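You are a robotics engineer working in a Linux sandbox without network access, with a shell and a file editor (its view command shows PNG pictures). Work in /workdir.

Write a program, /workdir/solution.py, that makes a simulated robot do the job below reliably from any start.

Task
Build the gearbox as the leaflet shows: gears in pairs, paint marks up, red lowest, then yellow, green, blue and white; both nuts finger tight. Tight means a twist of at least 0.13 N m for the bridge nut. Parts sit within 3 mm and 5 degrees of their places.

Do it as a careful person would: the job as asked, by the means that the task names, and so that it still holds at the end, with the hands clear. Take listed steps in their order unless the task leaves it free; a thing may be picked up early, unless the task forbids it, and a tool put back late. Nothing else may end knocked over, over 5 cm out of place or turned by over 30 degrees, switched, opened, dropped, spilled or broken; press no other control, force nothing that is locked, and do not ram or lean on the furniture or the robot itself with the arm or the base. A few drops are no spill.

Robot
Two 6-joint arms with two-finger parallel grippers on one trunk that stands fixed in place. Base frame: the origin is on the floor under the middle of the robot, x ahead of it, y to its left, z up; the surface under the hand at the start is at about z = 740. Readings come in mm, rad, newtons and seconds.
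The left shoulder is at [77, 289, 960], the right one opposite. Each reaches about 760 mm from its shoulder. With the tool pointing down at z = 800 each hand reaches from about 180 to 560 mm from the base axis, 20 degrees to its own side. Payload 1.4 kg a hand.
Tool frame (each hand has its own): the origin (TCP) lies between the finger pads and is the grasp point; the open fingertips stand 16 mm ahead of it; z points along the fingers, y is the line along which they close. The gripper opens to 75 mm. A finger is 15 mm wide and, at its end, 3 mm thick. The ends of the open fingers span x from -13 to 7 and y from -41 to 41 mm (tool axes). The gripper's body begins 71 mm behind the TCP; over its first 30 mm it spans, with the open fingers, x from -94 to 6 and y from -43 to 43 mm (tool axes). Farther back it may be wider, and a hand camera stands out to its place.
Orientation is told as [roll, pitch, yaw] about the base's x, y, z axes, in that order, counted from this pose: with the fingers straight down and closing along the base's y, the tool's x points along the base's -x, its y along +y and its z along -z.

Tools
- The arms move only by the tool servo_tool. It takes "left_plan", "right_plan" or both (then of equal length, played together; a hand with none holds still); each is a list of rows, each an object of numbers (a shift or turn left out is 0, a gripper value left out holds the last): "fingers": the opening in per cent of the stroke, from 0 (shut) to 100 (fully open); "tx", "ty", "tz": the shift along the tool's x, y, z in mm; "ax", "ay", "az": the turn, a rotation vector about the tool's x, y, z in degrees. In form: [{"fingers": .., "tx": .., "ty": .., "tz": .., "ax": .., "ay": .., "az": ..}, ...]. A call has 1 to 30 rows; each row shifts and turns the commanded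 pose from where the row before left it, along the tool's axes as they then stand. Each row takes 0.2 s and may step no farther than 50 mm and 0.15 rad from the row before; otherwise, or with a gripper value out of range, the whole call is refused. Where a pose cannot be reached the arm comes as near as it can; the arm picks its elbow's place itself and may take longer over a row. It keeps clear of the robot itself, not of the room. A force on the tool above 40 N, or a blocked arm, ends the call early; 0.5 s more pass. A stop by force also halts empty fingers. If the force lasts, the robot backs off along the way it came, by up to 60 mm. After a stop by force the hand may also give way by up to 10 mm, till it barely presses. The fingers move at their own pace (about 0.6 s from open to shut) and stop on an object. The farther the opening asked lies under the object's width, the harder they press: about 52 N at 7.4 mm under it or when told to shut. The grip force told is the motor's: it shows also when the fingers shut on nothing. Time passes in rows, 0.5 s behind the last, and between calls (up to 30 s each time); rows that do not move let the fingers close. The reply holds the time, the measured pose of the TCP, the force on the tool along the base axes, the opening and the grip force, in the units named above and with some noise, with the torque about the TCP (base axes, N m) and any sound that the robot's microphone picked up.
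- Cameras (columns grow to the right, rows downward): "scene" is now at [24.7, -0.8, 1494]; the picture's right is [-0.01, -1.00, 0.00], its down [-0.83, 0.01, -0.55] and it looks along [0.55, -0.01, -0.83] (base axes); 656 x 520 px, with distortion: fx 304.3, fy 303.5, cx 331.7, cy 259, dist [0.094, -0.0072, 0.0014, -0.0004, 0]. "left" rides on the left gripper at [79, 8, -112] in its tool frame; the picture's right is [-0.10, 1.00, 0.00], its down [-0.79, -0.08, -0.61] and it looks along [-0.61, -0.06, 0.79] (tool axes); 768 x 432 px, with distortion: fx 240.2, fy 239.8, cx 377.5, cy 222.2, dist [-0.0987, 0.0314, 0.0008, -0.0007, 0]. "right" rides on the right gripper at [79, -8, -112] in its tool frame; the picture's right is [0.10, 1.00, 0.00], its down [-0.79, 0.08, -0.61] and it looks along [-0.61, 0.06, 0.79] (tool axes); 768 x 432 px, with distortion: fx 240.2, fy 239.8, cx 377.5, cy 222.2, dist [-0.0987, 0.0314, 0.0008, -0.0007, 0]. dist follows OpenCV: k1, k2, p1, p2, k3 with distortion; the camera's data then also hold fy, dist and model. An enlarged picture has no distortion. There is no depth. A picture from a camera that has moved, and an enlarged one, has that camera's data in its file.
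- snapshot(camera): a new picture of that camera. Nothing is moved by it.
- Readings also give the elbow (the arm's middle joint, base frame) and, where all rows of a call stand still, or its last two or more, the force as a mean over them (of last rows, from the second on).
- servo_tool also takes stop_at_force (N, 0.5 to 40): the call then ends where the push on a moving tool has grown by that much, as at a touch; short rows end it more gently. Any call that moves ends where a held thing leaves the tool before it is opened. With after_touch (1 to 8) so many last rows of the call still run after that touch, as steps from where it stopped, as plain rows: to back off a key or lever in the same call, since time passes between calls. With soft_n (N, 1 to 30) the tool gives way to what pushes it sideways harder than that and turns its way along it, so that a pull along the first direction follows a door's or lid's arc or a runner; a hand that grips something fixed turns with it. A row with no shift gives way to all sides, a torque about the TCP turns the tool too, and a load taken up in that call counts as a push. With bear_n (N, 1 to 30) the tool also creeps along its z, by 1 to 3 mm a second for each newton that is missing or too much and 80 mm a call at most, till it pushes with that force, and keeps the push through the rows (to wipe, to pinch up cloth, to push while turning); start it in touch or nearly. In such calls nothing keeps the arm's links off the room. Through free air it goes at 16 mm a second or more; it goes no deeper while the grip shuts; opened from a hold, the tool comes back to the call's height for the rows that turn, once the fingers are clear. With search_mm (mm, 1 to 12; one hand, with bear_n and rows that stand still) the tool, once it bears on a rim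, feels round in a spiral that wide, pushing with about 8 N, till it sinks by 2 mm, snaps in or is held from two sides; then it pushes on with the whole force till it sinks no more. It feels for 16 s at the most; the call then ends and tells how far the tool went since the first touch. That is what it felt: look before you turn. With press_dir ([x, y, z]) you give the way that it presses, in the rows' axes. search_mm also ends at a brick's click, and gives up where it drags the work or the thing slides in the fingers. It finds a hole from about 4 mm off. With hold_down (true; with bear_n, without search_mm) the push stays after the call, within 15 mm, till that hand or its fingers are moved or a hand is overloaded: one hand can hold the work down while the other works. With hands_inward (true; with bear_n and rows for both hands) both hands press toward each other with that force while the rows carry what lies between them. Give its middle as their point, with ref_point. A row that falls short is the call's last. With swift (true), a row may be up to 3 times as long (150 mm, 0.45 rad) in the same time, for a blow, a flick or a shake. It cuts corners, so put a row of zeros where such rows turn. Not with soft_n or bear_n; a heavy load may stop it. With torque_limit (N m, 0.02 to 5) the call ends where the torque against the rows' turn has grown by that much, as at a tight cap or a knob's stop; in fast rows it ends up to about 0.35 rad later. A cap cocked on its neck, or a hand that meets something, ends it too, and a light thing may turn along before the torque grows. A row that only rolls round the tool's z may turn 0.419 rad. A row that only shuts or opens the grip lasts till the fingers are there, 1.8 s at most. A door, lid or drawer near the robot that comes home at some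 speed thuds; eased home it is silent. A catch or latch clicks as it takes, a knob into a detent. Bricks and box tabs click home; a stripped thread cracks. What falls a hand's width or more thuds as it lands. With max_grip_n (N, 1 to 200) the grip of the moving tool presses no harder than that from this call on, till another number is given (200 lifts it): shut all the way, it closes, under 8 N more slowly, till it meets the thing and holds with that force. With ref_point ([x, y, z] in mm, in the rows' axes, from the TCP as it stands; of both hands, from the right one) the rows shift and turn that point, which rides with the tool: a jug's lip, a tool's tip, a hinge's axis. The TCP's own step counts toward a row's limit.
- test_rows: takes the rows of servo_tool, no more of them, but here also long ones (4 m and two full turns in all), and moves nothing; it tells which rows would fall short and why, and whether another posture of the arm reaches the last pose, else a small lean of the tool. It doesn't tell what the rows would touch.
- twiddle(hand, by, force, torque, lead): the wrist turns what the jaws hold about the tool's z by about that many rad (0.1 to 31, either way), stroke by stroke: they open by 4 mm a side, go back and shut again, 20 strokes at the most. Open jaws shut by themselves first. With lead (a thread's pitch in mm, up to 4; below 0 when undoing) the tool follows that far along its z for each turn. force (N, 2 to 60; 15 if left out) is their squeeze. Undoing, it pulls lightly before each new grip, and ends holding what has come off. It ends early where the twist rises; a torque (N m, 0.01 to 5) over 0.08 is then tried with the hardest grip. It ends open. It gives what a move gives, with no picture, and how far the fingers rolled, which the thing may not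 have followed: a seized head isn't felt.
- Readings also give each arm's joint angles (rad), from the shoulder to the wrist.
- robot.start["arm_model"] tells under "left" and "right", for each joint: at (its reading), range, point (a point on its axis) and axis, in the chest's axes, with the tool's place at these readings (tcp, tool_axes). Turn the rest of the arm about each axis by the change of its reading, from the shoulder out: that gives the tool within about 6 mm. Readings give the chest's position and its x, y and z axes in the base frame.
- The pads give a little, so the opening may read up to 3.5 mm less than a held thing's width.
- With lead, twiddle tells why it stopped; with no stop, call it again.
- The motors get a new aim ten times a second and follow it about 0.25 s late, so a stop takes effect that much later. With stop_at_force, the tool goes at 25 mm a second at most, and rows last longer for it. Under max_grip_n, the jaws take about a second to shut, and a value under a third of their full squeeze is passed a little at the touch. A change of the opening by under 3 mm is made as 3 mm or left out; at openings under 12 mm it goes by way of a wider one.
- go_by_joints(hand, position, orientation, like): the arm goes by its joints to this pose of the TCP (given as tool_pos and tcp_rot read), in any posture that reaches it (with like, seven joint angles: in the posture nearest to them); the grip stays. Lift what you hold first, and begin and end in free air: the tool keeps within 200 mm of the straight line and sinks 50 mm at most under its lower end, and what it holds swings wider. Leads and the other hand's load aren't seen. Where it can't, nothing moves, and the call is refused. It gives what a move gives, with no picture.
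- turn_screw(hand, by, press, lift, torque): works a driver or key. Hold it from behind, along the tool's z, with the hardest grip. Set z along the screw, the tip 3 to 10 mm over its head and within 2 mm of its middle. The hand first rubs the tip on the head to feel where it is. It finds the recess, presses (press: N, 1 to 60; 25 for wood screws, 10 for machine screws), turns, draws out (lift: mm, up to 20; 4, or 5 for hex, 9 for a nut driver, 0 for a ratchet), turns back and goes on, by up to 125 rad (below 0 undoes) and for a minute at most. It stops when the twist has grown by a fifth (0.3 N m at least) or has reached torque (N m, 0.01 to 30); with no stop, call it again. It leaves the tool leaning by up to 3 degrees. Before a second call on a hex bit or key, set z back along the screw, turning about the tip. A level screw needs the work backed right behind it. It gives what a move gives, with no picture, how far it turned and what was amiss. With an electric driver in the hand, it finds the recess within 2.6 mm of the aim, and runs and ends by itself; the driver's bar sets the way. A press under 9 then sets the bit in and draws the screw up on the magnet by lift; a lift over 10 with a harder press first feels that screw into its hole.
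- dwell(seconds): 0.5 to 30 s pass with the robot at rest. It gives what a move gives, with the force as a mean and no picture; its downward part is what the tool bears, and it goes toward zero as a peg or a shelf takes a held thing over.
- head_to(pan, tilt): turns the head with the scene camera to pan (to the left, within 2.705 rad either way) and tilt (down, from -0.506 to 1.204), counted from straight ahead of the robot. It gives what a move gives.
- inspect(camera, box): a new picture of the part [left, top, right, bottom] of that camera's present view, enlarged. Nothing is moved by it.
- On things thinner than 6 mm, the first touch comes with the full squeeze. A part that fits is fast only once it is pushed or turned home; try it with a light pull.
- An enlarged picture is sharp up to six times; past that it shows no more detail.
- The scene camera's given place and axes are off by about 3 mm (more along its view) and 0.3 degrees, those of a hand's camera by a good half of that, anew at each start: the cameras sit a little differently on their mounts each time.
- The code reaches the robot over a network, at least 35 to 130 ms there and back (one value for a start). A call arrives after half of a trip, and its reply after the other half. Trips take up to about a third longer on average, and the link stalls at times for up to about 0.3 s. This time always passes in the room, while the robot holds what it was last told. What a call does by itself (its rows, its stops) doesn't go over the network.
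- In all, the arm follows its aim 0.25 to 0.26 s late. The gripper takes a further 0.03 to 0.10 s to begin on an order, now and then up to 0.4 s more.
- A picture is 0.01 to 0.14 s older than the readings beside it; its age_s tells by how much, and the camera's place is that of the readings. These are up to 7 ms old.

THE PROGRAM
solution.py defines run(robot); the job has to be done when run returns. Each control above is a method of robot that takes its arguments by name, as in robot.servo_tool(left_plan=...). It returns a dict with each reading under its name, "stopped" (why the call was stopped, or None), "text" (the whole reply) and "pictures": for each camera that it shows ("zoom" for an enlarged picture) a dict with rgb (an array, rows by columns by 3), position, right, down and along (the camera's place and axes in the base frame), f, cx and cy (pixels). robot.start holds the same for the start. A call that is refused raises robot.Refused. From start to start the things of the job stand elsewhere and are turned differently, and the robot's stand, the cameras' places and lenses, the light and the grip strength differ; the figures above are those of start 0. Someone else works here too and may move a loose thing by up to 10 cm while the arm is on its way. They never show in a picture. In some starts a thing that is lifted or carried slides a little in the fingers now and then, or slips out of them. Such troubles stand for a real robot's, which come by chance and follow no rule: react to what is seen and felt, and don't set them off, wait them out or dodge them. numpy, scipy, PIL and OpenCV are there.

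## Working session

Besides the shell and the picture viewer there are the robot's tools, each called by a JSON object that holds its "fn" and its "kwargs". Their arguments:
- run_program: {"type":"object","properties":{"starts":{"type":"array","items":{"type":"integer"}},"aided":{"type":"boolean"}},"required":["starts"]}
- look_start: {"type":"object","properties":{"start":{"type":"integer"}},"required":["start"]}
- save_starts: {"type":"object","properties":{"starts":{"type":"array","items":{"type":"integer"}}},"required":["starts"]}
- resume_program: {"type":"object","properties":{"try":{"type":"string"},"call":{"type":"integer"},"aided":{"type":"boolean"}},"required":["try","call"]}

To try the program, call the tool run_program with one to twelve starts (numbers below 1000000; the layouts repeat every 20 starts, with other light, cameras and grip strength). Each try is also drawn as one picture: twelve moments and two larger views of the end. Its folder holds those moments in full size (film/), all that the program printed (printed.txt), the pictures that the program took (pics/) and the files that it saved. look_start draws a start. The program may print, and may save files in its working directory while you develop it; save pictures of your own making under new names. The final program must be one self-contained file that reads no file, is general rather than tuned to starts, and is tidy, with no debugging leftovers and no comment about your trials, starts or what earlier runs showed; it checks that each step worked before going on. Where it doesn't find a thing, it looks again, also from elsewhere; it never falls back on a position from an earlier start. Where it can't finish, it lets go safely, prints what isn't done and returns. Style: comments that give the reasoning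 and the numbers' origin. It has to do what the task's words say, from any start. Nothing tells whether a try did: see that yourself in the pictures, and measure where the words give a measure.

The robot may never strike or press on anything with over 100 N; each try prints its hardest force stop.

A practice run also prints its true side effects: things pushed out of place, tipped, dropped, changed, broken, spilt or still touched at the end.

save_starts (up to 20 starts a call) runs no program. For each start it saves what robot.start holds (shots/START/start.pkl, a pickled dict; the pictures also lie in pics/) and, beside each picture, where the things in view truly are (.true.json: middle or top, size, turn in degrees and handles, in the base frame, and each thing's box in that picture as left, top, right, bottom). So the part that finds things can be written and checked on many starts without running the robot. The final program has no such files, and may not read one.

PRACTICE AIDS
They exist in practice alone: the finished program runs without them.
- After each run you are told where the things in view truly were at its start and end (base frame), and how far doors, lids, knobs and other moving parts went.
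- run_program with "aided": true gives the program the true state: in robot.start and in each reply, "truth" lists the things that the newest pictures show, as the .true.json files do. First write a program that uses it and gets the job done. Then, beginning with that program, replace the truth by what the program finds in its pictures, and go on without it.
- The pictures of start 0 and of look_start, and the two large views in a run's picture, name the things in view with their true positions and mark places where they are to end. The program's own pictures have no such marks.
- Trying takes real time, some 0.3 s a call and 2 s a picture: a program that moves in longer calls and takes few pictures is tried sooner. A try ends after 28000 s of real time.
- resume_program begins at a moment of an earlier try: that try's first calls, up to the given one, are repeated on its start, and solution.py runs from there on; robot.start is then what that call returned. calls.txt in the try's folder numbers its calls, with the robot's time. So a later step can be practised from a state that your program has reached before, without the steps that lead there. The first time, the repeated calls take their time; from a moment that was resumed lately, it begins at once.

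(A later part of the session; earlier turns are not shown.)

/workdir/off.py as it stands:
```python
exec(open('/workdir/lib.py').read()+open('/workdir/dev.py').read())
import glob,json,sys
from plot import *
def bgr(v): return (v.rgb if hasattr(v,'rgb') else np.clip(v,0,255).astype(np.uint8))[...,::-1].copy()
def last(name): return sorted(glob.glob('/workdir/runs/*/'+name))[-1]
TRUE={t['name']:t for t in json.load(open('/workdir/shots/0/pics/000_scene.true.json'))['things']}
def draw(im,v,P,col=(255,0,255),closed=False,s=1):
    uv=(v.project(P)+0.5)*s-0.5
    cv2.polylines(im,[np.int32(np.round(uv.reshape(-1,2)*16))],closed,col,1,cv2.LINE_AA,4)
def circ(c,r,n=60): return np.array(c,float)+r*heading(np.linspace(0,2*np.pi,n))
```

```bash
cd /workdir && wc -l src/* && cat build.py ed.py && cat src/25_arm* src/30_calibration*
```

```text
   150 src/10_geometry.py
    67 src/20_kinematics.py
    53 src/25_arm.py
   194 src/27_motion.py
   129 src/30_calibration.py
   256 src/40_fitting.py
   179 src/45_parts.py
   102 src/50_survey.py
    95 src/52_fallen.py
   107 src/55_room.py
   233 src/60_bench.py
   271 src/65_handling.py
   170 src/67_righting.py
   133 src/70_steps.py
   125 src/75_nuts.py
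   107 src/90_job.py
  2371 total
import sys,glob
def lib(upto=99):
    return ''.join(open(f).read() for f in sorted(glob.glob('/workdir/src/*.py')) if int(f.split('/')[-1][:2])<=upto)
if __name__=='__main__':
    open('/workdir/lib.py','w').write(lib())
    if len(sys.argv)>1: open('/workdir/solution.py','w').write(lib()+'\n'+open('/workdir/dev.py').read()+'\n'+open(sys.argv[1]).read())
def sub(f,a,b,n=1):
    f='/workdir/src/'+[x for x in __import__('os').listdir('/workdir/src') if x.startswith(f)][0]
    s=open(f).read();assert s.count(a)>=1,(f,a);open(f,'w').write(s.replace(a,b) if n==0 else s.replace(a,b,n))
def redef(f,name,text):
    """replace a top-level def/class by name"""
    import re
    f='/workdir/src/'+[x for x in __import__('os').listdir('/workdir/src') if x.startswith(f)][0]
    s=open(f).read();m=re.search(r'^(def|class) '+name+r'\b',s,re.M);assert m,name
    e=re.search(r'\n\n\n(?=\S)',s[m.start():]);end=m.start()+e.start()+1 if e else len(s)
    open(f,'w').write(s[:m.start()]+text.strip('\n')+'\n'+s[end:])
def remove(f,name):
    import glob
    redef(f,name,'@@');p=glob.glob('/workdir/src/%s*'%f)[0];s=open(p).read().replace('@@\n\n\n','');open(p,'w').write(s)
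STROKE = 75.0                # the gripper's full opening
# An arm's errors, with how large each may be before any picture is taken: six joint offsets (the
# tool is told to be off by 2 to 6 degrees), the camera's shift and turn on its mount (told: 1.7 mm
# and 0.17 degrees), the give of joints 2 to 5 under their load, in rad per N m, and the play of
# joint 1, which bears no weight, so that its link trails the motor.
ERROR_SPREAD = np.r_[np.radians([3, 2, 2, 3, 3, 4]), [1.7] * 3, [0.003] * 3,
                     3e-4, 3e-4, 3e-3, 3e-3, 1.2e-3]
ERROR_GUESS = np.r_[np.zeros(12), 4e-4, 3e-4, 4e-3, 4e-3, 2.4e-3]
# What the model leaves unexplained in each joint from one posture to the next.
JOINT_SCATTER = np.radians([0.06, 0.04, 0.04, 0.05, 0.07, 0.07])


class Posture:
    """Motor angles, where link 1 lies in its play (-1 to 1), and the load (kg) in the hand."""

    def __init__(self, q, slack=0.0, load=0.0):
        self.q, self.slack, self.load = q, slack, load


class ArmModel:
    """Turns motor angles into the true pose of the tool and of its camera, and back."""

    def __init__(self, name, start):
        self.name = name
        self.chain = Chain(start["arm_model"][name], np.round(start["chest position"]))
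        self.links = self.chain      # `chain` is what the robot reckons with, `links` the true one
        self.errors = ERROR_GUESS.copy()
        self.lens = View(start["pictures"][name])
        p, R = self.chain.tcp, self.chain.R
        self.mount = R.T @ (self.lens.pos - p), R.T @ self.lens.R

    def deviation(self, posture):
        """Link angles minus motor angles."""
        give = np.r_[0, self.errors[12:16], 0] * self.chain.gravity(posture.q, posture.load)
        return self.errors[:6] + give + np.r_[posture.slack * self.errors[16], np.zeros(5)]

    def tool_pose(self, posture):
        return self.links.pose(posture.q + self.deviation(posture))

    def true_mount(self):
        return self.mount[0] + self.errors[6:9], turn(self.errors[9:12]) @ self.mount[1]

    def camera_pose(self, posture):
        (p, R), (shift, axes) = self.tool_pose(posture), self.true_mount()
        return p + R @ shift, R @ axes

    def error_effects(self, posture):
        """How each of the errors shifts and turns the camera."""
        q = posture.q + self.deviation(posture)
        by_joint = self.links.jacobian(q, self.camera_pose(posture)[0])
        by_load = by_joint * self.chain.gravity(posture.q, posture.load)
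        return np.hstack([by_joint, np.kron(np.eye(2), self.links.pose(q)[1]), by_load[:, 1:5],
                          by_joint[:, :1] * posture.slack])

# ------------------------------------------------------------------------------------------------
# Self-calibration: the hand cameras see the same corners of the room from many postures, and a
# bundle adjustment finds the joint offsets and camera mounts that make all pictures agree.
# ------------------------------------------------------------------------------------------------
def hand_mask(view):
    """White where a hand camera's whole picture is free of the hand itself."""
    mask = np.full(view.rgb.shape[:2], 255, np.uint8)
    # The fingertips lie just above the picture's middle; the open hand widens below them.
    outline = [(0.37, 0.38), (0.63, 0.38), (0.77, 0.68), (0.72, 1), (0.28, 1), (0.23, 0.68)]
    return cv2.fillPoly(mask, [np.int32(outline * view.size)], 0)


def match_corners(views):
    """SIFT corners followed over the pictures: picture index, track index and bearing of each."""
    sift = cv2.SIFT_create(contrastThreshold=0.015)
    bearings, looks = [], []
    for view in views:
        keys, look = sift.detectAndCompute(cv2.cvtColor(view.rgb, cv2.COLOR_RGB2GRAY), hand_mask(view))
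        # SIFT doubles the picture first, which shifts its corners by a quarter pixel.
        bearings.append(view.bearings(np.array([key.pt for key in keys]) - 0.25))
        looks.append(np.sqrt(look / look.sum(1, keepdims=True)))
    first = np.cumsum([0] + [len(b) for b in bearings])
    links = []
    for i in range(len(views)):
        for j in range(i):
            alike = looks[i] @ looks[j].T
            a, b = np.arange(len(alike)), alike.argmax(1)
            mutual, best = alike.argmax(0)[b] == a, alike[a, b]
            alike[a, b] = -1
            clear = mutual & (1 - best < 0.75 ** 2 * (1 - alike.max(1)))     # Lowe's ratio test
            a, b = a[clear], b[clear]
            if len(a) < 20:
                continue
            x, y = bearings[i][a], bearings[j][b]
            _, fits = cv2.findEssentialMat(x[:, :2] / x[:, 2:], y[:, :2] / y[:, 2:], np.eye(3),
                                           cv2.USAC_MAGSAC, 0.999, 1 / views[i].f[0])
            if fits is not None and fits.sum() >= 20:
                links.append(np.c_[first[i] + a, first[j] + b][fits[:, 0] > 0])
    if not links:
        raise Trouble("the hand cameras show nothing to calibrate on")
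    links = np.vstack(links)
    graph = sparse.coo_matrix((np.ones(len(links)), links.T), shape=(first[-1],) * 2)
    track = connected_components(graph, directed=False)[1]
    picture = np.repeat(np.arange(len(views)), np.diff(first))
    length = np.bincount(track)
    pictures_in = np.bincount(np.unique(np.c_[track, picture], axis=0)[:, 0])
    keep = ((length >= 3) & (length == pictures_in))[track]
    return picture[keep], np.unique(track[keep], return_inverse=True)[1], np.vstack(bearings)[keep]


def summed(index, values, count):
    total = np.zeros((count,) + values.shape[1:])
    np.add.at(total, index, values)
    return total


def triangulate(positions, rays, track, pull=3e-4):
    """The point nearest to each track's rays; rays that hardly cross give one 0.6 m away."""
    count = track.max() + 1
    across = np.eye(3) - rays[:, :, None] * rays[:, None, :]
    A = summed(track, across + pull * np.eye(3), count)
    b = summed(track, np.einsum("nij,nj->ni", across, positions) + pull * (positions + 600 * rays),
               count)
    return np.linalg.solve(A, b[..., None])[..., 0]


def adjust_bundle(shots, picture, track, bearing):
    """Fits each arm's `errors` to its shots, a list of (arm, posture, view).

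    The unknowns are the corners, each picture's own pose, and the arms' errors; each pose is tied
    to what its arm's model gives.  Returns the median miss of a corner in pixels.
    """
    arms = list(dict.fromkeys(arm for arm, _, _ in shots))
    n, m, count, size = len(shots), len(arms), track.max() + 1, len(ERROR_SPREAD)
    focal = shots[0][2].f[0]
    pos, R = map(np.array, zip(*[arm.camera_pose(posture) for arm, posture, _ in shots]))
    corners = None
    for scale in [20] * 5 + [5] * 5 + [2] * 3 + [0] + [2] * 4 + [0.5] * 12:    # px; 0: start anew
        rays = np.einsum("nij,nj->ni", R[picture], bearing)
        if corners is None or not scale:
            corners = triangulate(pos[picture], rays, track)
        if not scale:
            continue
        reach = corners[track] - pos[picture]
        length = np.linalg.norm(reach, axis=1)
        way = reach / length[:, None]
        miss = focal * (way - rays)
        weight = 1 / (scale ** 2 + np.sum(miss ** 2, 1))        # Cauchy: outliers count little
        Jx = focal * (np.eye(3) - way[:, :, None] * way[:, None, :]) / length[:, None, None]
        Jc = np.concatenate([-Jx, focal * cross_matrix(rays)], 2)
        JxT, JcT = (weight[:, None, None] * J.transpose(0, 2, 1) for J in (Jx, Jc))
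        depth = np.bincount(track, length) / np.bincount(track)
        Hx = summed(track, JxT @ Jx, count) + np.eye(3) * (4 / (scale * depth) ** 2)[:, None, None]
        gx = summed(track, np.einsum("nij,nj->ni", JxT, miss), count).ravel()
        rows, cols = np.broadcast_arrays(6 * picture[:, None, None] + np.arange(6)[:, None],
                                         3 * track[:, None, None] + np.arange(3))
        W = sparse.csr_matrix(((JcT @ Jx).ravel(), (rows.ravel(), cols.ravel())),
                              shape=(6 * n, 3 * count))
        Hx_inv = sparse.bsr_matrix((np.linalg.inv(Hx), np.arange(count), np.arange(count + 1)))

        # Normal equations with the corners eliminated, then the ties and the priors on top.
        H, g = np.zeros((6 * n + size * m,) * 2), np.zeros(6 * n + size * m)
        H[:6 * n, :6 * n] = (sparse.block_diag(list(summed(picture, JcT @ Jc, n)))
                             - W @ Hx_inv @ W.T).toarray()
        g[:6 * n] = (summed(picture, np.einsum("nij,nj->ni", JcT, miss), n).ravel()
                     - W @ (Hx_inv @ gx))
        for i, (arm, posture, _) in enumerate(shots):
            model_pos, model_R = arm.camera_pose(posture)
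            by_joint = arm.chain.jacobian(posture.q, model_pos)
            spread = by_joint * JOINT_SCATTER @ (by_joint * JOINT_SCATTER).T
            tie = np.linalg.inv(spread + np.diag(np.repeat([0.2, 3e-4], 3) ** 2))
            J = np.hstack([np.eye(6), -arm.error_effects(posture)])
            index = np.r_[6 * i + np.arange(6), 6 * n + size * arms.index(arm) + np.arange(size)]
            H[np.ix_(index, index)] += J.T @ tie @ J
            g[index] += J.T @ tie @ np.r_[pos[i] - model_pos, turn_of(R[i] @ model_R.T)]
        prior = np.tile(ERROR_SPREAD, m) ** -2.0
        H[6 * n:, 6 * n:] += np.diag(prior)
        g[6 * n:] += prior * np.concatenate([arm.errors - ERROR_GUESS for arm in arms])

        step = -np.linalg.solve(H, g)
        moves = step[:6 * n].reshape(n, 6)
        shift = -(Hx_inv @ (gx + W.T @ step[:6 * n])).reshape(-1, 3)
        corners += shift * np.minimum(1, 0.3 * depth / (np.linalg.norm(shift, axis=1) + 1e-9))[:, None]
        pos, R = pos + moves[:, :3], Rotation.from_rotvec(moves[:, 3:]).as_matrix() @ R
        for arm, change in zip(arms, step[6 * n:].reshape(m, size)):
            arm.errors = arm.errors + change
    adjust_bundle.dev = (pos, R, corners, np.sqrt(np.diag(np.linalg.inv(H)))[6 * n:].reshape(m, size))  # DEV
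    return float(np.median(np.linalg.norm(miss, axis=1)))
```

```bash
cd /workdir && cat src/60_bench* && cat t63.py && cat t64.py && ls /tmp/cal_*
```

```text
# ------------------------------------------------------------------------------------------------
# The bench: the robot with what it knows of the things before it.
# ------------------------------------------------------------------------------------------------
# The base's plate and the feet of its posts, as blocks.
BASE_BLOCKS = ([(y, radius, 0, 6) for y, radius in ((0, 58), (62, 45), (-40, 42), (95, 35))]
               + [(y, radius, 0, top) for y in STUD_AT.values() for radius, top in ((27, 6), (16, 22))])
# Poses of the left hand (the right one's are mirrored): x, y, z, yaw, lean, roll.  The tour covers the
# reach in which the work is done and turns every joint widely, while neighbouring pictures still
# share most of their view.  The lookouts show the mat, also behind the gearbox.
TOUR = [(330, 250, 1000, -0.3, 0.0, 0.0), (400, 300, 995, -0.7, 0.2, 0.15),
        (480, 250, 995, -0.9, 0.45, 0.0), (510, 200, 995, -0.3, 0.5, -0.15),
        (460, 60, 1000, -0.55, 0.5, 0.0), (400, 20, 1000, 0.0, 0.35, 0.15),
        (350, 0, 995, 0.4, 0.15, 0.0), (330, 100, 1060, -0.2, 0.3, -0.2),
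        (260, 150, 1000, -0.6, -0.1, 0.0), (270, 40, 900, 0.0, 0.1, 0.1),
        (290, 120, 860, -0.4, 0.4, 0.0), (280, 280, 860, -0.2, 0.1, -0.2),
        (300, 380, 900, -0.8, 0.3, 0.2), (300, 350, 1000, 0.2, 0.0, 0.0)]
LOOKOUTS = [(490, 230, 975, -0.9, 0.3, 0.0), (440, 150, 975, 0.5, 0.2, 0.0)]
VIEWPOINTS = [(0.0, 0.0), (0.45, 0.8), (0.45, -0.8)]     # lean and yaw: from above, and from each side


def mirrored(arm, x, y, z, yaw, lean, roll):
    return vec(x, arm.side * y, z), tool_axes(arm.side * yaw, lean) @ turn(vec(arm.side * roll, 0, 0))


def line_through(small, large):
    """The base's axes, from a point on its thin side and one on its thick side."""
    return turn(np.arctan2(large[0] - small[0], small[1] - large[1]) * UP)


class Bench:
    def __init__(self, robot):
        self.robot, self.kit = robot, Kit()
        self.arms, self.calibrated = [], False
        self.reference = None        # the last tiles in which every part was accounted for

    # -- where things are
    def base(self):
        """The base's pose by its studs: its place by the better seen, its line by both."""
        R = line_through(*(stud.pose.p for stud in self.kit.studs))
        stud = min(self.kit.studs, key=lambda stud: np.trace(stud.pose.cov[:3, :3]))
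        return Pose(stud.pose.p - R @ vec(0, stud.station, stud.height), R)

    def seat(self, part):
        """The pose that a part is to have in the gearbox."""
        base = self.base()
        below, level = (part.onto.pose.p, part.onto.level) if part.onto else (base.p, MAT)
        return Pose(below + (part.level - level) * UP, base.R)

    def cylinders(self, *without):
        found = [(0, 0, 1000, MAT - 15)]         # the table, told low: the fingers may come near it
        found += [(*shaft.first_seen[:2], 17, MAT + 21)      # the cups that the shafts stand in
                  for shaft in self.kit.shafts if shaft.first_seen is not None]
        if self.kit.studs[0].pose:
            found += cylinders_of(BASE_BLOCKS, self.base())
        for part in self.kit.parts:
            if part.pose and part not in without:
                found += cylinders_of(part.blocks, part.pose)
        return np.array(found)

    # -- moving about
    def around(self, arm):
        """What an arm has to keep clear of, and the cargo that it has to keep clear."""
        if not arm.held:
            return self.cylinders(), EMPTY
        return self.cylinders(arm.held.part), placed(points_of(arm.held.part.blocks), arm.held.pose.p, arm.held.pose.R)

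    def travel(self, arm, p, R, opening=None, learn=0.6):
        """Takes the hand, and what it holds, to a pose by a free way."""
        arm.follow(route(arm, p, R, max(arm.gap, opening or 0), *self.around(arm)), opening, learn)

    def park(self, arm):
        self.travel(arm, *arm.parking, learn=0.0)
        arm.anchor()

    # -- looking round
    def in_sight(self, view, point, *without):
        """Whether no other known thing stands at a point, or between it and a camera."""
        return distance(spheres_along(point - 4 * UP, view.pos, 2, 4), self.cylinders(*without)) > 0

    def still_there(self, part, tiles):
        """False unless a part shows where it was, or is hidden there."""
        if part.pose is None:
            return False
        view = min(tiles, key=lambda tile: abs(np.mean(tile[1][2:]) - part.pose.p[1]))[0]
        if not part.placed and not self.in_sight(view, part.pose.p, part):
            return True
        pose = fit(part.outline(), view, Pose(part.pose.p, part.pose.R, (2.5, 2.5, 0.3), 0.005, 0.03))
        self.dev.append('%.2f' % likeness(part, view, pose))  # DEV
        return likeness(part, view, pose) > 0.25

    def looks(self):
        """Tiles of the whole table, from one place after another."""
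        yield scene_tiles(self.robot, 2, 3)
        yield scene_tiles(self.robot, 2, 3, 0.35, 0.85)
        for arm in self.arms if self.calibrated else ():
            tiles = []
            for lookout in LOOKOUTS:
                self.travel(arm, *mirrored(arm, *lookout), opening=STROKE)
                tiles += hand_tiles(arm)
            self.park(arm)
            yield tiles

    def overlook(self, point, least_lean=0.0, aside=0.0):
        """Points a hand at a point from over the gearbox's height, and returns its arm."""
        options, cylinders = [], self.cylinders()
        over = lambda R: (point + R[:, 2] * (STUD_TOP + HOVER - point[2]) / R[2, 2], R)
        for lean, arm in product([lean for lean in LEANS if lean >= least_lean], self.arms):
            room, yaw = best_yaw(arm, yaws_round(arm.bearing_of(point) + aside),
                                 lambda yaw: [over(tool_axes(yaw, lean))], STROKE, cylinders, point)
            options.append((room - 10 * lean + 0.01 * arm.side * point[1], room, arm, over(tool_axes(yaw, lean))))
        _, room, arm, pose = max(options, key=lambda option: option[0])
        if room < 0:
            raise Trouble("no hand reaches a place to look from")
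        self.travel(arm, *pose, opening=STROKE)
        return arm

    def locate(self, part, changed):
        """Looks closely for a part, which may lie any way, where the table has changed and where the
        part was last seen.  Its empty place has changed too, so the farthest area comes first."""
        was, found = part.last_seen, [(0.3, None)]
        changed = sorted(changed, key=lambda area: -norm(middle_of(area) - was)) + [area_round([was], 20)]
        others = np.array([other.pose.point(other.centre) for other in self.kit.parts if other.pose])
        for viewpoint, area in product(VIEWPOINTS, changed):
            arm = self.overlook(middle_of(area), *viewpoint)
            x0, x1, y0, y1 = area_round([middle_of(area)], part.span + 20)
            view = arm.look(list(product((x0, x1, *area[:2]), (y0, y1, *area[2:]), (MAT, MAT + 40))))
            self.park(arm)
            for value, pose in search_fallen(part, view, area):      # it is hardly where another part is
                found.append((value * (1.0 if cdist([pose.point(part.centre)], others).min() > 10 else 0.6), pose))
            value, part.pose = max(found, key=lambda f: f[0])
            located(part, view, area, viewpoint, value)  # DEV
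            if value > 0.45:     # a part gives 0.4 to 0.7, other things under 0.35
                break
        if part.pose and part.stands():
            part.pose = Pose(at_height(part.pose.p, MAT + part.height), turn(yaw_of(part.pose.R) * UP))

    def find_base(self, marks, tiles):
        """Finds the base by its two bearings or shafts, and puts all that is on it there."""
        for (small, _), (large, _) in product(*(search(mark, tiles) for mark in marks)):
            if abs(norm((small.p - large.p)[:2]) - SHAFT_AT[THIN]) < 3:
                R = line_through(small.p, large.p)
                for part in self.kit.parts:
                    if part.placed:
                        part.pose = Pose(at_height(large.p + part.station * R[:, 1], part.level), R, 3)
                note('base found', large.p, np.degrees(yaw_of(R)))  # DEV
                return True
        return False

    def survey(self):
        """Makes sure that the base and the loose parts are where they were, for someone may move them,
        and looks for those that are not; a part that is not found has no pose.  The arms are parked."""
        marks = [shaft if shaft.placed else shaft.onto for shaft in self.kit.shafts]
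        loose = [part for part in self.kit.order if not part.placed]
        tiles, looks = scene_tiles(self.robot, 1, 2), self.looks()
        self.dev = []  # DEV
        adrift = not all(self.still_there(mark, tiles) for mark in marks)
        for part in loose:       # one that has fallen is found first, for it may hide the others
            if not self.still_there(part, tiles):
                note('gone', part.name)  # DEV
                part.forget()
                if self.calibrated and part.last_seen is not None:
                    self.locate(part, changes(self.reference, tiles))
        note('there', ' '.join(self.dev), 'adrift' * adrift)  # DEV
        while (adrift or not all(part.pose for part in loose)) and (look := next(looks, None)):
            adrift = adrift and not self.find_base(marks, look)
            for part in loose:
                if marks[0].pose and not part.pose:
                    part.pose = next((pose for pose, view in search(part, look) if self.in_sight(view, pose.p)), None)
                    if self.calibrated: note('found', part.name, part.pose and part.pose.p)  # DEV
        if not marks[0].pose:
            raise Trouble("the base is not to be found")
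        if self.reference is None or all(part.pose for part in loose):
            self.reference = tiles

    # -- getting ready
    def prepare(self):
        """Finds the parts, and calibrates the arms."""
        self.arms = [Arm(self.robot, name) for name in ("left", "right")]
        for arm in self.arms:
            arm.anchor()
        self.survey()
        for part in self.kit.order:
            part.first_seen = part.pose.p if part.pose else None
        shots = [shot for arm in self.arms for shot in self.tour(arm)]
        adjust_bundle(shots, *match_corners([view for _, _, view in shots]))
        self.level_frame(shots)
        self.calibrated = True

    def tour(self, arm):
        """Takes an arm round its tour and returns its shots.  As yet the hand may be 20 mm from where
        it is reckoned, so the low poses are raised till they have ample room."""
        shots = []
        for p, R in (mirrored(arm, *pose) for pose in TOUR):
            while p[2] < 980 and clearance(arm, arm.poses_to(p, R, 20), STROKE, self.cylinders(), bend=0.3) < 30:
                p = p + 20 * UP
                note('tour raised', p)  # DEV
            arm.go(p, R, step=35)
            view = arm.look()
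            shots.append((arm, arm.posture, view))
        self.park(arm)
        return shots

    def move_frame(self, shift, R):
        for arm in self.arms:
            arm.links = arm.links.moved(shift, R)
            arm.moved_to(arm.posture.q)
            arm.goal = arm.p, arm.R

    def level_frame(self, shots):
        """Turns and shifts the arms' common frame, which the bundle adjustment leaves up to some degrees
        off, so that the gears lie where the survey has them: on a level mat."""
        # The TCP's readings are right to some millimetres, which is good enough to find the gears by.
        self.move_frame(*rigid_fit([arm.tool_pose(posture)[0] for arm, posture, _ in shots],
                                   [arm.chain.pose(posture.q)[0] for arm, posture, _ in shots]))
        seen = {}
        for arm in self.arms:
            for lookout in LOOKOUTS:
                self.travel(arm, *mirrored(arm, *lookout))
                for gear in self.kit.gears:
                    if gear.pose and arm.side * gear.pose.p[1] > 0 and arm.sees(gear.pose.p):
                        prior = seen.get(gear, Pose(gear.pose.p, shift=(7, 7, 4))).loosened(0.5, 0.01)
                        pose, view = observe(arm, gear.shape, prior)
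                        note(gear.name, '%.2f' % likeness(gear, view, pose, True), pose.p - gear.pose.p, np.degrees(turn_of(pose.R)))  # DEV
                        if likeness(gear, view, pose, by_teeth=True) > 0.3:
                            seen[gear] = pose
            self.park(arm)
        if len(seen) < 5:
            raise Trouble("the hand cameras show too few gears to level the frame by")
        shift, R = rigid_fit([pose.p for pose in seen.values()], [gear.pose.p for gear in seen])
        self.move_frame(shift, R)
        note('level', np.degrees(turn_of(R)), np.array([shift + R @ pose.p - gear.pose.p for gear, pose in seen.items()]).T)  # DEV
exec(open('off.py').read())
TOPS=np.array([[*t['centre'][:2],MAT+t['size'][2]] for t in TRUE.values() if 'size' in t and t['centre'][2]<835])
TOPS=np.vstack([TOPS,[[600,-31,764]]])[:16]
S0,G0=ERROR_SPREAD.copy(),ERROR_GUESS.copy()
tp,ee,dv=ArmModel.tool_pose,ArmModel.error_effects,ArmModel.deviation
def tool_pose(a,po):
    p,R=tp(a,po);e=a.errors;T=turn(vec(e[20],e[21],0));c=a.links.points[0]
    return c+T@(p-c)+e[17:20],T@R
def error_effects(a,po):
    J=ee(a,po);r=a.camera_pose(po)[0]-a.links.points[0]
    return np.hstack([J,np.eye(6,3),np.vstack([np.cross(np.eye(3)[:2],r).T,np.eye(3,2)])])
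ArmModel.tool_pose,ArmModel.error_effects=tool_pose,error_effects
def variant(shift=1e-3,tilt=1e-6,j=None,give=None,guess=None):
    global ERROR_SPREAD,ERROR_GUESS
    ERROR_SPREAD=np.r_[S0,[shift]*3,[tilt]*2];ERROR_GUESS=np.r_[G0,np.zeros(5)]
    if j is not None: ERROR_SPREAD[:6]=np.radians(j)
    if give is not None: ERROR_SPREAD[12:17]=give
    if guess is not None: ERROR_GUESS[12:17]=guess
DATA={f.split('_')[1][:-4]:restore(f) for f in sorted(glob.glob('/tmp/cal_*.pkl'))}
def judge(name,verbose=False):
    rows=[];E=[]
    for s,(b,shots,M,seen) in DATA.items():
        if not seen: continue
        for a in b.arms: a.errors=ERROR_GUESS.copy();a.links=a.chain
        adjust_bundle(shots,*M);arms={a.name:a for a in b.arms};P=[];T=[];who=[]
        for n,m,local,p in seen:
            k=np.linalg.norm(TOPS-p,axis=1).argmin()
            if norm(TOPS[k]-p)>14 or any((TOPS[k]==t).all() for t in T): continue
            c,R=arms[n].camera_pose(Posture(m));P.append(c+R@local);T.append(TOPS[k]);who.append(k)
        t,R=rigid_fit(P,T);r=np.array(P)@R.T+t-T;rows.append((s,np.sqrt((r**2).mean(0)),np.abs(r[:,2]).max(),dict(zip(who,r))))
        E+=[a.errors for a in b.arms]
        if verbose:
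            for a in b.arms:
                e=a.errors;print(s,a.name[0],np.degrees(e[:6]).round(2),e[6:9].round(1),(e[12:17]*1e3).round(2),e[17:20].round(1),np.degrees(e[20:]).round(2))
    E=np.array(E)
    print(name,'rms',np.sqrt(np.mean([r[1]**2 for r in rows],0)),'zmax',' '.join('%.1f'%r[2] for r in rows))
    print('    cam',E[:,6:9].mean(0),E[:,6:9].std(0),'j',np.degrees(E[:,:6].mean(0)),np.degrees(E[:,:6].std(0)),'give',1e3*E[:,12:17].mean(0),1e3*E[:,12:17].std(0),flush=True)
    return rows,E
if __name__=='__main__':
    variant();judge('now')
    variant(15,j=[.5,2,2,3,3,4]);rows,E=judge('shift',True)
    print(np.array([np.mean([r[3][k] for r in rows if k in r[3]],0) for k in range(16)]).T)
    variant(15,.01,j=[.5,2,2,3,3,4]);judge('shift+tilt')
src=open('t63.py').read().split("if __name__")[0];exec(src)
def frames(name):
    print(name)
    for s,(b,shots,M,seen) in DATA.items():
        if not seen: continue
        for a in b.arms: a.errors=ERROR_GUESS.copy();a.links=a.chain
        adjust_bundle(shots,*M);arms={a.name:a for a in b.arms};P=[];T=[];O=[]
        for n,m,local,p in seen:
            k=np.linalg.norm(TOPS-p,axis=1).argmin()
            if norm(TOPS[k]-p)>14 or any((TOPS[k]==t).all() for t in T): continue
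            c,R=arms[n].camera_pose(Posture(m));P.append(c+R@local);T.append(TOPS[k]);O.append(p)
        t,R=rigid_fit(P,T);t2,R2=rigid_fit(O,T);c=vec(475,-30,770)
        # the table's plane by the corners
        pos,Rs,corners,sd=adjust_bundle.dev;C=corners@R.T+t
        near=(np.abs(C[:,2]-740)<8)&(C[:,0]>230)&(C[:,0]<800)&(np.abs(C[:,1])<600)
        A=np.c_[np.ones(near.sum()),C[near,:2]-c[:2]];z=C[near,2];w=np.ones(len(z))
        for _ in range(15): k=np.linalg.lstsq(A*w[:,None],z*w,rcond=None)[0];w=1/np.sqrt(1+((z-A@k)/0.7)**2)
        print(s,'BA frame',np.degrees(turn_of(R)),(t+R@c-c).round(1),'| levelled',np.degrees(turn_of(R2)),(t2+R2@c-c).round(1),'| table',near.sum(),k[0].round(1),np.degrees(k[1:]))
variant(15,j=[.5,2,2,3,3,4]);frames('shift')
/tmp/cal_101.pkl
/tmp/cal_103.pkl
/tmp/cal_104.pkl
/tmp/cal_105.pkl
/tmp/cal_106.pkl
/tmp/cal_111.pkl
/tmp/cal_41.pkl
/tmp/cal_42.pkl
/tmp/cal_47.pkl
/tmp/cal_48.pkl
/tmp/cal_49.pkl
/tmp/cal_51.pkl
/tmp/cal_60.pkl
/tmp/cal_72.pkl
/tmp/cal_73.pkl
/tmp/cal_75.pkl
/tmp/cal_76.pkl
/tmp/cal_77.pkl
/tmp/cal_79.pkl
```

```bash
cd /workdir && cat src/10_geometry* src/20_kin* src/27_motion*
```

```text
from contextlib import suppress
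from copy import copy
from functools import lru_cache
from itertools import combinations_with_replacement, product

import cv2
import numpy as np
import scipy.sparse as sparse
from scipy.sparse.csgraph import connected_components
from scipy.spatial.distance import cdist
from scipy.spatial.transform import Rotation

# ------------------------------------------------------------------------------------------------
# Geometry.  Lengths are in mm, angles in rad, everything in the base frame unless said otherwise.
# ------------------------------------------------------------------------------------------------
UP = np.array([0.0, 0.0, 1.0])
TOOL_DOWN = np.diag([-1.0, 1.0, -1.0])      # the pose from which roll, pitch and yaw are counted


class Trouble(Exception):
    """A step did not work; the text says what is amiss."""


def vec(*values):
    return np.array(values, float)


def norm(v):
    return float(np.linalg.norm(v))


def unit(v):
    return v / np.maximum(np.linalg.norm(v, axis=-1, keepdims=True), 1e-12)


def wrap(angle, period=2 * np.pi):
    return (angle + period / 2) % period - period / 2


def turn(rotvec):
    return cv2.Rodrigues(np.asarray(rotvec, float))[0]


def turn_of(matrix):
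    return Rotation.from_matrix(matrix).as_rotvec()


def squared_up(matrix):
    """The rotation nearest to a matrix whose entries were rounded."""
    u, _, vt = np.linalg.svd(matrix)
    return u @ vt


def cross_matrix(v):
    return np.cross(np.eye(3), v[..., None, :])


def tool_axes(yaw, lean):
    """Tool axes with a level closing line, the fingers leaning forward from straight down."""
    return turn(yaw * UP) @ turn(vec(0, -lean, 0)) @ TOOL_DOWN


def swing(a, b):
    """The shortest rotation that takes the unit vector a to b."""
    axis = np.cross(a, b)
    return turn(unit(axis) * np.arctan2(norm(axis), a @ b))


def yaw_of(R):
    """How far axes with a level y are turned about the upright."""
    return np.arctan2(-R[0, 1], R[1, 1])


def heading(angle):
    """Level unit vectors at these angles from the base's x."""
    angle = np.asarray(angle, float)
    return np.stack([np.cos(angle), np.sin(angle), np.zeros_like(angle)], -1)


def rigid_fit(a, b):
    """The shift and turn that bring the points a nearest to the points b."""
    a, b = np.array(a), np.array(b)
    R = Rotation.align_vectors(b - b.mean(0), a - a.mean(0))[0].as_matrix()
    return b.mean(0) - R @ a.mean(0), R


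def at_height(point, z):
    return vec(point[0], point[1], z)


def sample(image, pixels):
    """An image's channels at these pixels, interpolated."""
    flat = np.asarray(pixels, np.float32).reshape(-1, 2)
    grid = np.resize(flat, (len(flat) // 1024 + 1, 1024, 2))     # remap wants short rows
    values = cv2.remap(image, grid, None, cv2.INTER_LINEAR, borderMode=cv2.BORDER_REPLICATE)
    return values.reshape(-1, image.shape[2])[:len(flat)].reshape(*np.shape(pixels)[:-1], image.shape[2])


class View:
    """A picture with its camera: R's columns are the picture's right, down and along."""

    def __init__(self, picture):
        self.rgb = picture["rgb"]
        self.image = self.rgb.astype(np.float32)
        self.size = vec(self.rgb.shape[1], self.rgb.shape[0])
        self.pos = np.array(picture["position"], float)
        self.R = squared_up(np.array([picture["right"], picture["down"], picture["along"]]).T)
        self.f = vec(picture["f"], picture.get("fy", picture["f"]))
        self.centre = vec(picture["cx"], picture["cy"]) - 0.5     # told from the pixel's corner
        self.dist = picture.get("dist")
        self.hand = None     # for a hand's camera: the tool's place and axes, its gap, what it holds

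    def distort(self, xy):
        if self.dist is None:
            return xy
        k1, k2, p1, p2, k3 = self.dist
        x, y = xy[..., 0], xy[..., 1]
        r2 = x * x + y * y
        gain = 1 + r2 * (k1 + r2 * (k2 + r2 * k3))
        return np.stack([x * gain + 2 * p1 * x * y + p2 * (r2 + 2 * x * x),
                         y * gain + p1 * (r2 + 2 * y * y) + 2 * p2 * x * y], -1)

    def project(self, points):
        local = (np.asarray(points, float) - self.pos) @ self.R
        # The clip keeps points beside or behind the camera out of the picture.
        xy = np.clip(local[..., :2] / np.maximum(local[..., 2:], 1e-3), -2.5, 2.5)
        return self.distort(xy) * self.f + self.centre

    def bearings(self, pixels):
        """Unit rays through these pixels of an enlarged picture, in the camera's axes."""
        xy = (np.asarray(pixels, float) - self.centre) / self.f
        return unit(np.concatenate([xy, np.ones_like(xy[..., :1])], -1))

    def on_plane(self, pixels, z):
        rays = self.bearings(pixels) @ self.R.T
        return self.pos + rays * ((z - self.pos[2]) / rays[..., 2:])

    def inside(self, pixels, margin=1.0):
        return np.all((pixels >= margin) & (pixels <= self.size - 1 - margin), -1)

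    def scale(self, point):
        """Pixels per mm at a point."""
        return self.f[0] / max((point - self.pos) @ self.R[:, 2], 1.0)

    def sample(self, pixels):
        return sample(self.image, pixels)

    def colours(self, points):
        return self.sample(self.project(points))


# ------------------------------------------------------------------------------------------------
# The arm's kinematics, and how its true pose differs from what the motors tell.
# ------------------------------------------------------------------------------------------------
class Chain:
    """The six moving joints of one arm, from robot.start["arm_model"]."""

    def __init__(self, model, chest):
        self.moving = [i for i, (low, high) in enumerate(model["range"]) if high > low]
        self.q0 = np.array(model["at"])[self.moving]
        self.limits = np.array(model["range"])[self.moving]
        self.points = np.array(model["point"])[self.moving] + chest
        self.axes = unit(np.array(model["axis"])[self.moving])
        self.tcp = np.array(model["tcp"]) + chest
        self.R = squared_up(np.array(model["tool_axes"]).T)

    def moved(self, shift, R):
        """The same chain, turned about the origin and shifted."""
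        chain = copy(self)
        chain.points, chain.axes = shift + self.points @ R.T, self.axes @ R.T
        chain.tcp, chain.R = shift + R @ self.tcp, R @ self.R
        return chain

    def frames(self, q):
        """The tool's position and axes, and a point and the axis of each joint."""
        R, t, points, axes = np.eye(3), np.zeros(3), [], []
        for point, axis, angle in zip(self.points, self.axes, q - self.q0):
            points.append(R @ point + t)
            axes.append(R @ axis)
            step = turn(axis * angle)
            t, R = t + R @ (point - step @ point), R @ step
        return R @ self.tcp + t, R @ self.R, np.array(points), np.array(axes)

    def pose(self, q):
        return self.frames(q)[:2]

    def jacobian(self, q, point=None):
        """Shift of the TCP (or of a point that rides with it) and turn, per rad of each joint."""
        tcp, _, points, axes = self.frames(q)
        return np.vstack([np.cross(axes, (tcp if point is None else point) - points).T, axes.T])

    def solve(self, p, R, q):
        """Joint angles for a pose by damped least squares, and by how much they miss it."""
        weight = np.repeat([1.0, 200.0], 3)      # a turn counts by what it moves the wrist
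        for _ in range(30):
            now, axes = self.pose(q)
            miss = weight * np.r_[p - now, turn_of(R @ axes.T)]
            if norm(miss) < 0.005:
                break
            J = weight[:, None] * self.jacobian(q)
            step = np.linalg.solve(J.T @ J + 25 * np.eye(6), J.T @ miss)
            q = np.clip(q + step * min(1, 0.3 / np.abs(step).max()), *self.limits.T)
        return q, norm(miss)

    def gravity(self, q, load=0.0):
        """The torque (N m) of the links' weight, and of a load (kg) at the TCP, on each joint."""
        tcp, _, points, axes = self.frames(q)
        # Rough masses of upper arm, forearm, the two wrist links and the gripper of a light arm.
        masses = [(1, 1.3, (points[1] + points[2]) / 2), (2, 1.0, (points[2] + points[3]) / 2),
                  (3, 0.45, points[4]), (4, 0.4, points[5]), (5, 0.7, (points[5] + tcp) / 2),
                  (5, load, tcp)]
        torque = np.zeros(6)
        for last, mass, centre in masses:
            lever = np.cross(centre - points[:last + 1], -UP)
            torque[:last + 1] += 9.81e-3 * mass * np.sum(axes[:last + 1] * lever, 1)
        return torque


# ------------------------------------------------------------------------------------------------
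# Moving an arm to true poses.
# ------------------------------------------------------------------------------------------------
# How far each motor's aim must lead for the joint to slip, from hysteresis loops of small steps.
STICTION = vec(0.0035, 0.010, 0.006, 0.005, 0.004, 0.004)
SOFTNESS = 1 / vec(80, 80, 80, 9, 9, 10)     # rad that a motor yields per N m, from weighed loads
PARK = vec(270, 450, 1000)      # of the left hand: out of the scene camera's view of the mat
ELBOW_OUT = vec(0.3, 0.6, 1.2, 1.0, 1.57, 0.0)      # an ordinary working posture, to solve from


def eased(count):
    """Fractions of a way for so many rows, gentle at both ends."""
    t = np.arange(1, count + 1) / count
    return t if count < 4 else (t + t * t * (3 - 2 * t) * 2) / 3


def paced(first, aims):
    """The aims with more put between them, so that none of the four joints that carry the hand turns
    fast, least of all near the end, where the soft arm would swing on."""
    path = np.array([first, *aims])
    steps = np.abs(np.diff(path[:, :4], axis=0)).max(1)
    counts = (steps / np.minimum(0.12, 0.04 + 0.4 * (steps.sum() - steps.cumsum()))).astype(int) + 1
    return [aim for a, b, count in zip(path, path[1:], counts) for aim in np.linspace(a, b, count + 1)[1:]]


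class Arm(ArmModel):
    def __init__(self, robot, name):
        super().__init__(name, robot.start)
        self.robot = robot
        self.side = 1 if name == "left" else -1
        self.parking = PARK * [1, self.side, 1], tool_axes(0, 0.3)
        self.posture = Posture(self.chain.q0)
        self.bias = np.zeros(6)          # added to the motors' aims, against unforeseen shortfalls
        self.held, self.still = None, False
        self.read(robot.start)
        # The pose that the robot was last sent to, which it does not tell, and the true pose meant.
        self.command, self.goal = self.chain.pose(self.posture.q), (self.p, self.R)

    # -- readings
    def read(self, reply):
        """Takes in a reply.  Its joint angles are rounded to 0.1 degree; the TCP refines them."""
        value = lambda key: np.array(reply[f"{self.name}_{key}"], float)
        q = value("joint angles")[self.chain.moving]
        p, R = self.chain.pose(q)
        told = Rotation.from_euler("xyz", value("tcp_rot")).as_matrix() @ TOOL_DOWN
        weight = np.r_[[1 / 0.05] * 3, [1 / 6e-4] * 9]
        J = np.vstack([self.chain.jacobian(q), np.eye(6)])
        miss = np.r_[value("tool_pos") - p, turn_of(told @ R.T), np.zeros(6)]
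        self.moved_to(q + np.linalg.lstsq(weight[:, None] * J, weight * miss, rcond=None)[0])
        self.gap, self.force = float(value("finger_gap")), value("ft_force")
        self.torque, self.reply = value("torque"), reply

    def moved_to(self, q):
        slack = self.posture.slack - (q[0] - self.posture.q[0]) / max(self.errors[16], 1e-4)
        self.posture = Posture(q, np.clip(slack, -1, 1), self.posture.load)
        self.p, self.R = self.tool_pose(self.posture)

    def rest(self):
        """Waits till the arm has stopped swinging."""
        for _ in range(6):
            if self.still:
                break
            before = self.p
            self.read(self.robot.dwell(seconds=0.5))
            self.still = norm(self.p - before) < 0.5
            if not self.still: note('still moving', self.p - before)  # DEV

    def look(self, points=None):
        """A picture, free of distortion, of the part of the view that holds these points (or of
        all of it), with the camera where it truly is."""
        self.rest()
        self.lens.pos, self.lens.R = self.camera_pose(self.posture)
        view = View(self.robot.inspect(camera=self.name, box=box_round(self.lens, points))["pictures"]["zoom"])
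        view.pos, view.R, view.hand = self.lens.pos, self.lens.R, (self.p, self.R, self.gap, self.held)
        return view

    def sees(self, point):
        """Whether a point lies in the picture of this hand's camera, clear of its rim."""
        self.lens.pos, self.lens.R = self.camera_pose(self.posture)
        return self.lens.inside(self.lens.project(point), 15)

    # -- planning
    def links_for(self, p, R, near=None, bend=0.7):
        """Link angles for a true pose, or None where a joint comes near its limit or the elbow is
        bent less than `bend`; at 0.7 the arm has 14 mm of reach to spare."""
        q, miss = self.links.solve(p, R, ELBOW_OUT if near is None else near)
        low, high = self.chain.limits.T + self.errors[:6]
        return q if miss < 0.2 and q[2] > bend and np.all((q > low + 0.04) & (q < high - 0.04)) else None

    def ease(self, p, R):
        """How far the joints stay from their limits in a true pose; 0 out of reach."""
        q = self.links_for(p, R)
        return 0.0 if q is None else min(np.abs(q[:, None] - self.chain.limits).min(), q[2] - 0.5)

    def poses_to(self, p, R, step, start=None):
        """Poses along a straight line from the last goal, about `step` apart."""
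        p0, R0 = self.goal if start is None else start
        spin = turn_of(R @ R0.T)
        count = max(1, int(np.ceil(max(norm(p - p0) / step, norm(spin) / 0.08))))
        return [(p0 + t * (p - p0), turn(t * spin) @ R0) for t in eased(count)]

    def aims_for(self, poses):
        """Motor aims that bring the tool through these true poses, with friction, play and load
        allowed for.  A joint that need not move is aimed where it is, so that friction holds it."""
        aims, way, slack, motors = [], np.zeros(6), self.posture.slack, self.posture.q
        links = passed = motors + self.deviation(self.posture)
        for p, R in poses:
            links = self.links.solve(p, R, links)[0]
            moves = np.abs(links - passed) > 6e-4
            way, passed = np.where(moves, np.sign(links - passed), way), np.where(moves, links, passed)
            slack = -way[0] if way[0] else slack
            motors = links - self.deviation(Posture(motors, slack, self.posture.load))
            burden = self.chain.gravity(motors, self.posture.load) - self.chain.gravity(motors)
            aims.append(motors + way * STICTION - burden * SOFTNESS + self.bias)
        self.goal, self.expected = poses[-1], motors
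        return paced(self.posture.q, aims)

    def rows_for(self, aims, opening=None):
        """servo_tool rows that take the command through these motor aims.  The robot rounds a row to
        0.1 mm and 0.01 degrees, so each row makes up for the rounding of the one before."""
        rows, (p, R) = [], self.command
        for to, axes in map(self.chain.pose, aims):
            for left in range(int(max(norm(to - p) / 48, norm(turn_of(R.T @ axes)) / 0.145)) + 1, 0, -1):
                shift = np.round(R.T @ (to - p) / left, 1)
                spin = np.round(np.degrees(turn_of(R.T @ axes)) / left, 2)
                rows.append(dict(zip(("tx", "ty", "tz", "ax", "ay", "az"), map(float, (*shift, *spin)))))
                p, R = p + R @ shift, R @ turn(np.radians(spin))
        self.command = p, R
        if opening is not None:
            rows[0]["fingers"] = float(np.clip(100 * opening / STROKE, 0, 100))
        return rows

    # -- moving
    def call(self, tool, **arguments):
        """Runs one of the robot's moves.  One that is cut short leaves the command where the arm is."""
        self.still = False
        try:
            self.read(tool(**arguments))
            why = self.reply["stopped"]
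        except self.robot.Refused as refusal:
            why = str(refusal)
        if why:
            self.command, self.goal = self.chain.pose(self.posture.q), (self.p, self.R)
            raise Trouble(f"the {self.name} arm was stopped: {why}")

    def play(self, rows, **options):
        for first in range(0, len(rows), 30):
            self.call(self.robot.servo_tool, **{self.name + "_plan": rows[first:first + 30]}, **options)

    def follow(self, poses, opening=None, learn=0.0, **options):
        """Goes through the poses, and stands for two rows, so that the reading is of an arm at rest.
        In free air, `learn` feeds what it fell short into the bias."""
        self.play(self.rows_for(self.aims_for(poses), opening) + [{"tz": 0.0}] * 2, **options)
        self.bias = np.clip(self.bias + learn * (self.expected - self.posture.q), -0.04, 0.04)

    def go(self, p, R=None, step=25.0, opening=None, learn=0.0):
        self.follow(self.poses_to(p, self.goal[1] if R is None else R, step), opening, learn)

    def settle(self, tolerance):
        """Goes at the last goal again, a few times at most, till the TCP is that near to it."""
        for _ in range(4):
            if norm(self.p - self.goal[0]) < tolerance:
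                break
            note('settle', self.p - self.goal[0])  # DEV
            self.go(*self.goal, learn=0.6)

    def set_fingers(self, opening):
        self.play([{"fingers": 100 * min(opening / STROKE, 1.0)}])

    def bearing_of(self, point):
        """The yaw at which the tool faces away from the shoulder at this point."""
        x, y, _ = point - self.links.points[0]
        return np.arctan2(y, x)

    def anchor(self):
        """Goes to the parking pose by the joints, which puts the motors' command at a known place."""
        (p, R), angles = self.parking, self.reply[f"{self.name}_joint angles"]
        orientation = Rotation.from_matrix(R @ TOOL_DOWN).as_euler("xyz")
        self.call(self.robot.go_by_joints, hand=self.name, position=p.tolist(), orientation=orientation.tolist(),
                  like=list(angles))
        self.command, self.goal, self.bias = (p, R), (self.p, self.R), np.zeros(6)


def box_round(view, points):
    """The box for an enlarged picture that holds these points: sharp up to six times."""
    if points is None:
        return [0, 0, *map(int, view.size)]
    pixels = np.clip(view.project(points).reshape(-1, 2), 0, view.size)
    low, high = pixels.min(0), pixels.max(0)
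    half = np.minimum(np.maximum((high - low) / 2, view.size / 12), view.size / 2)
    middle = np.clip((low + high) / 2, half, view.size - half)
    return [int(x) for x in np.r_[middle - half, middle + half]]
```

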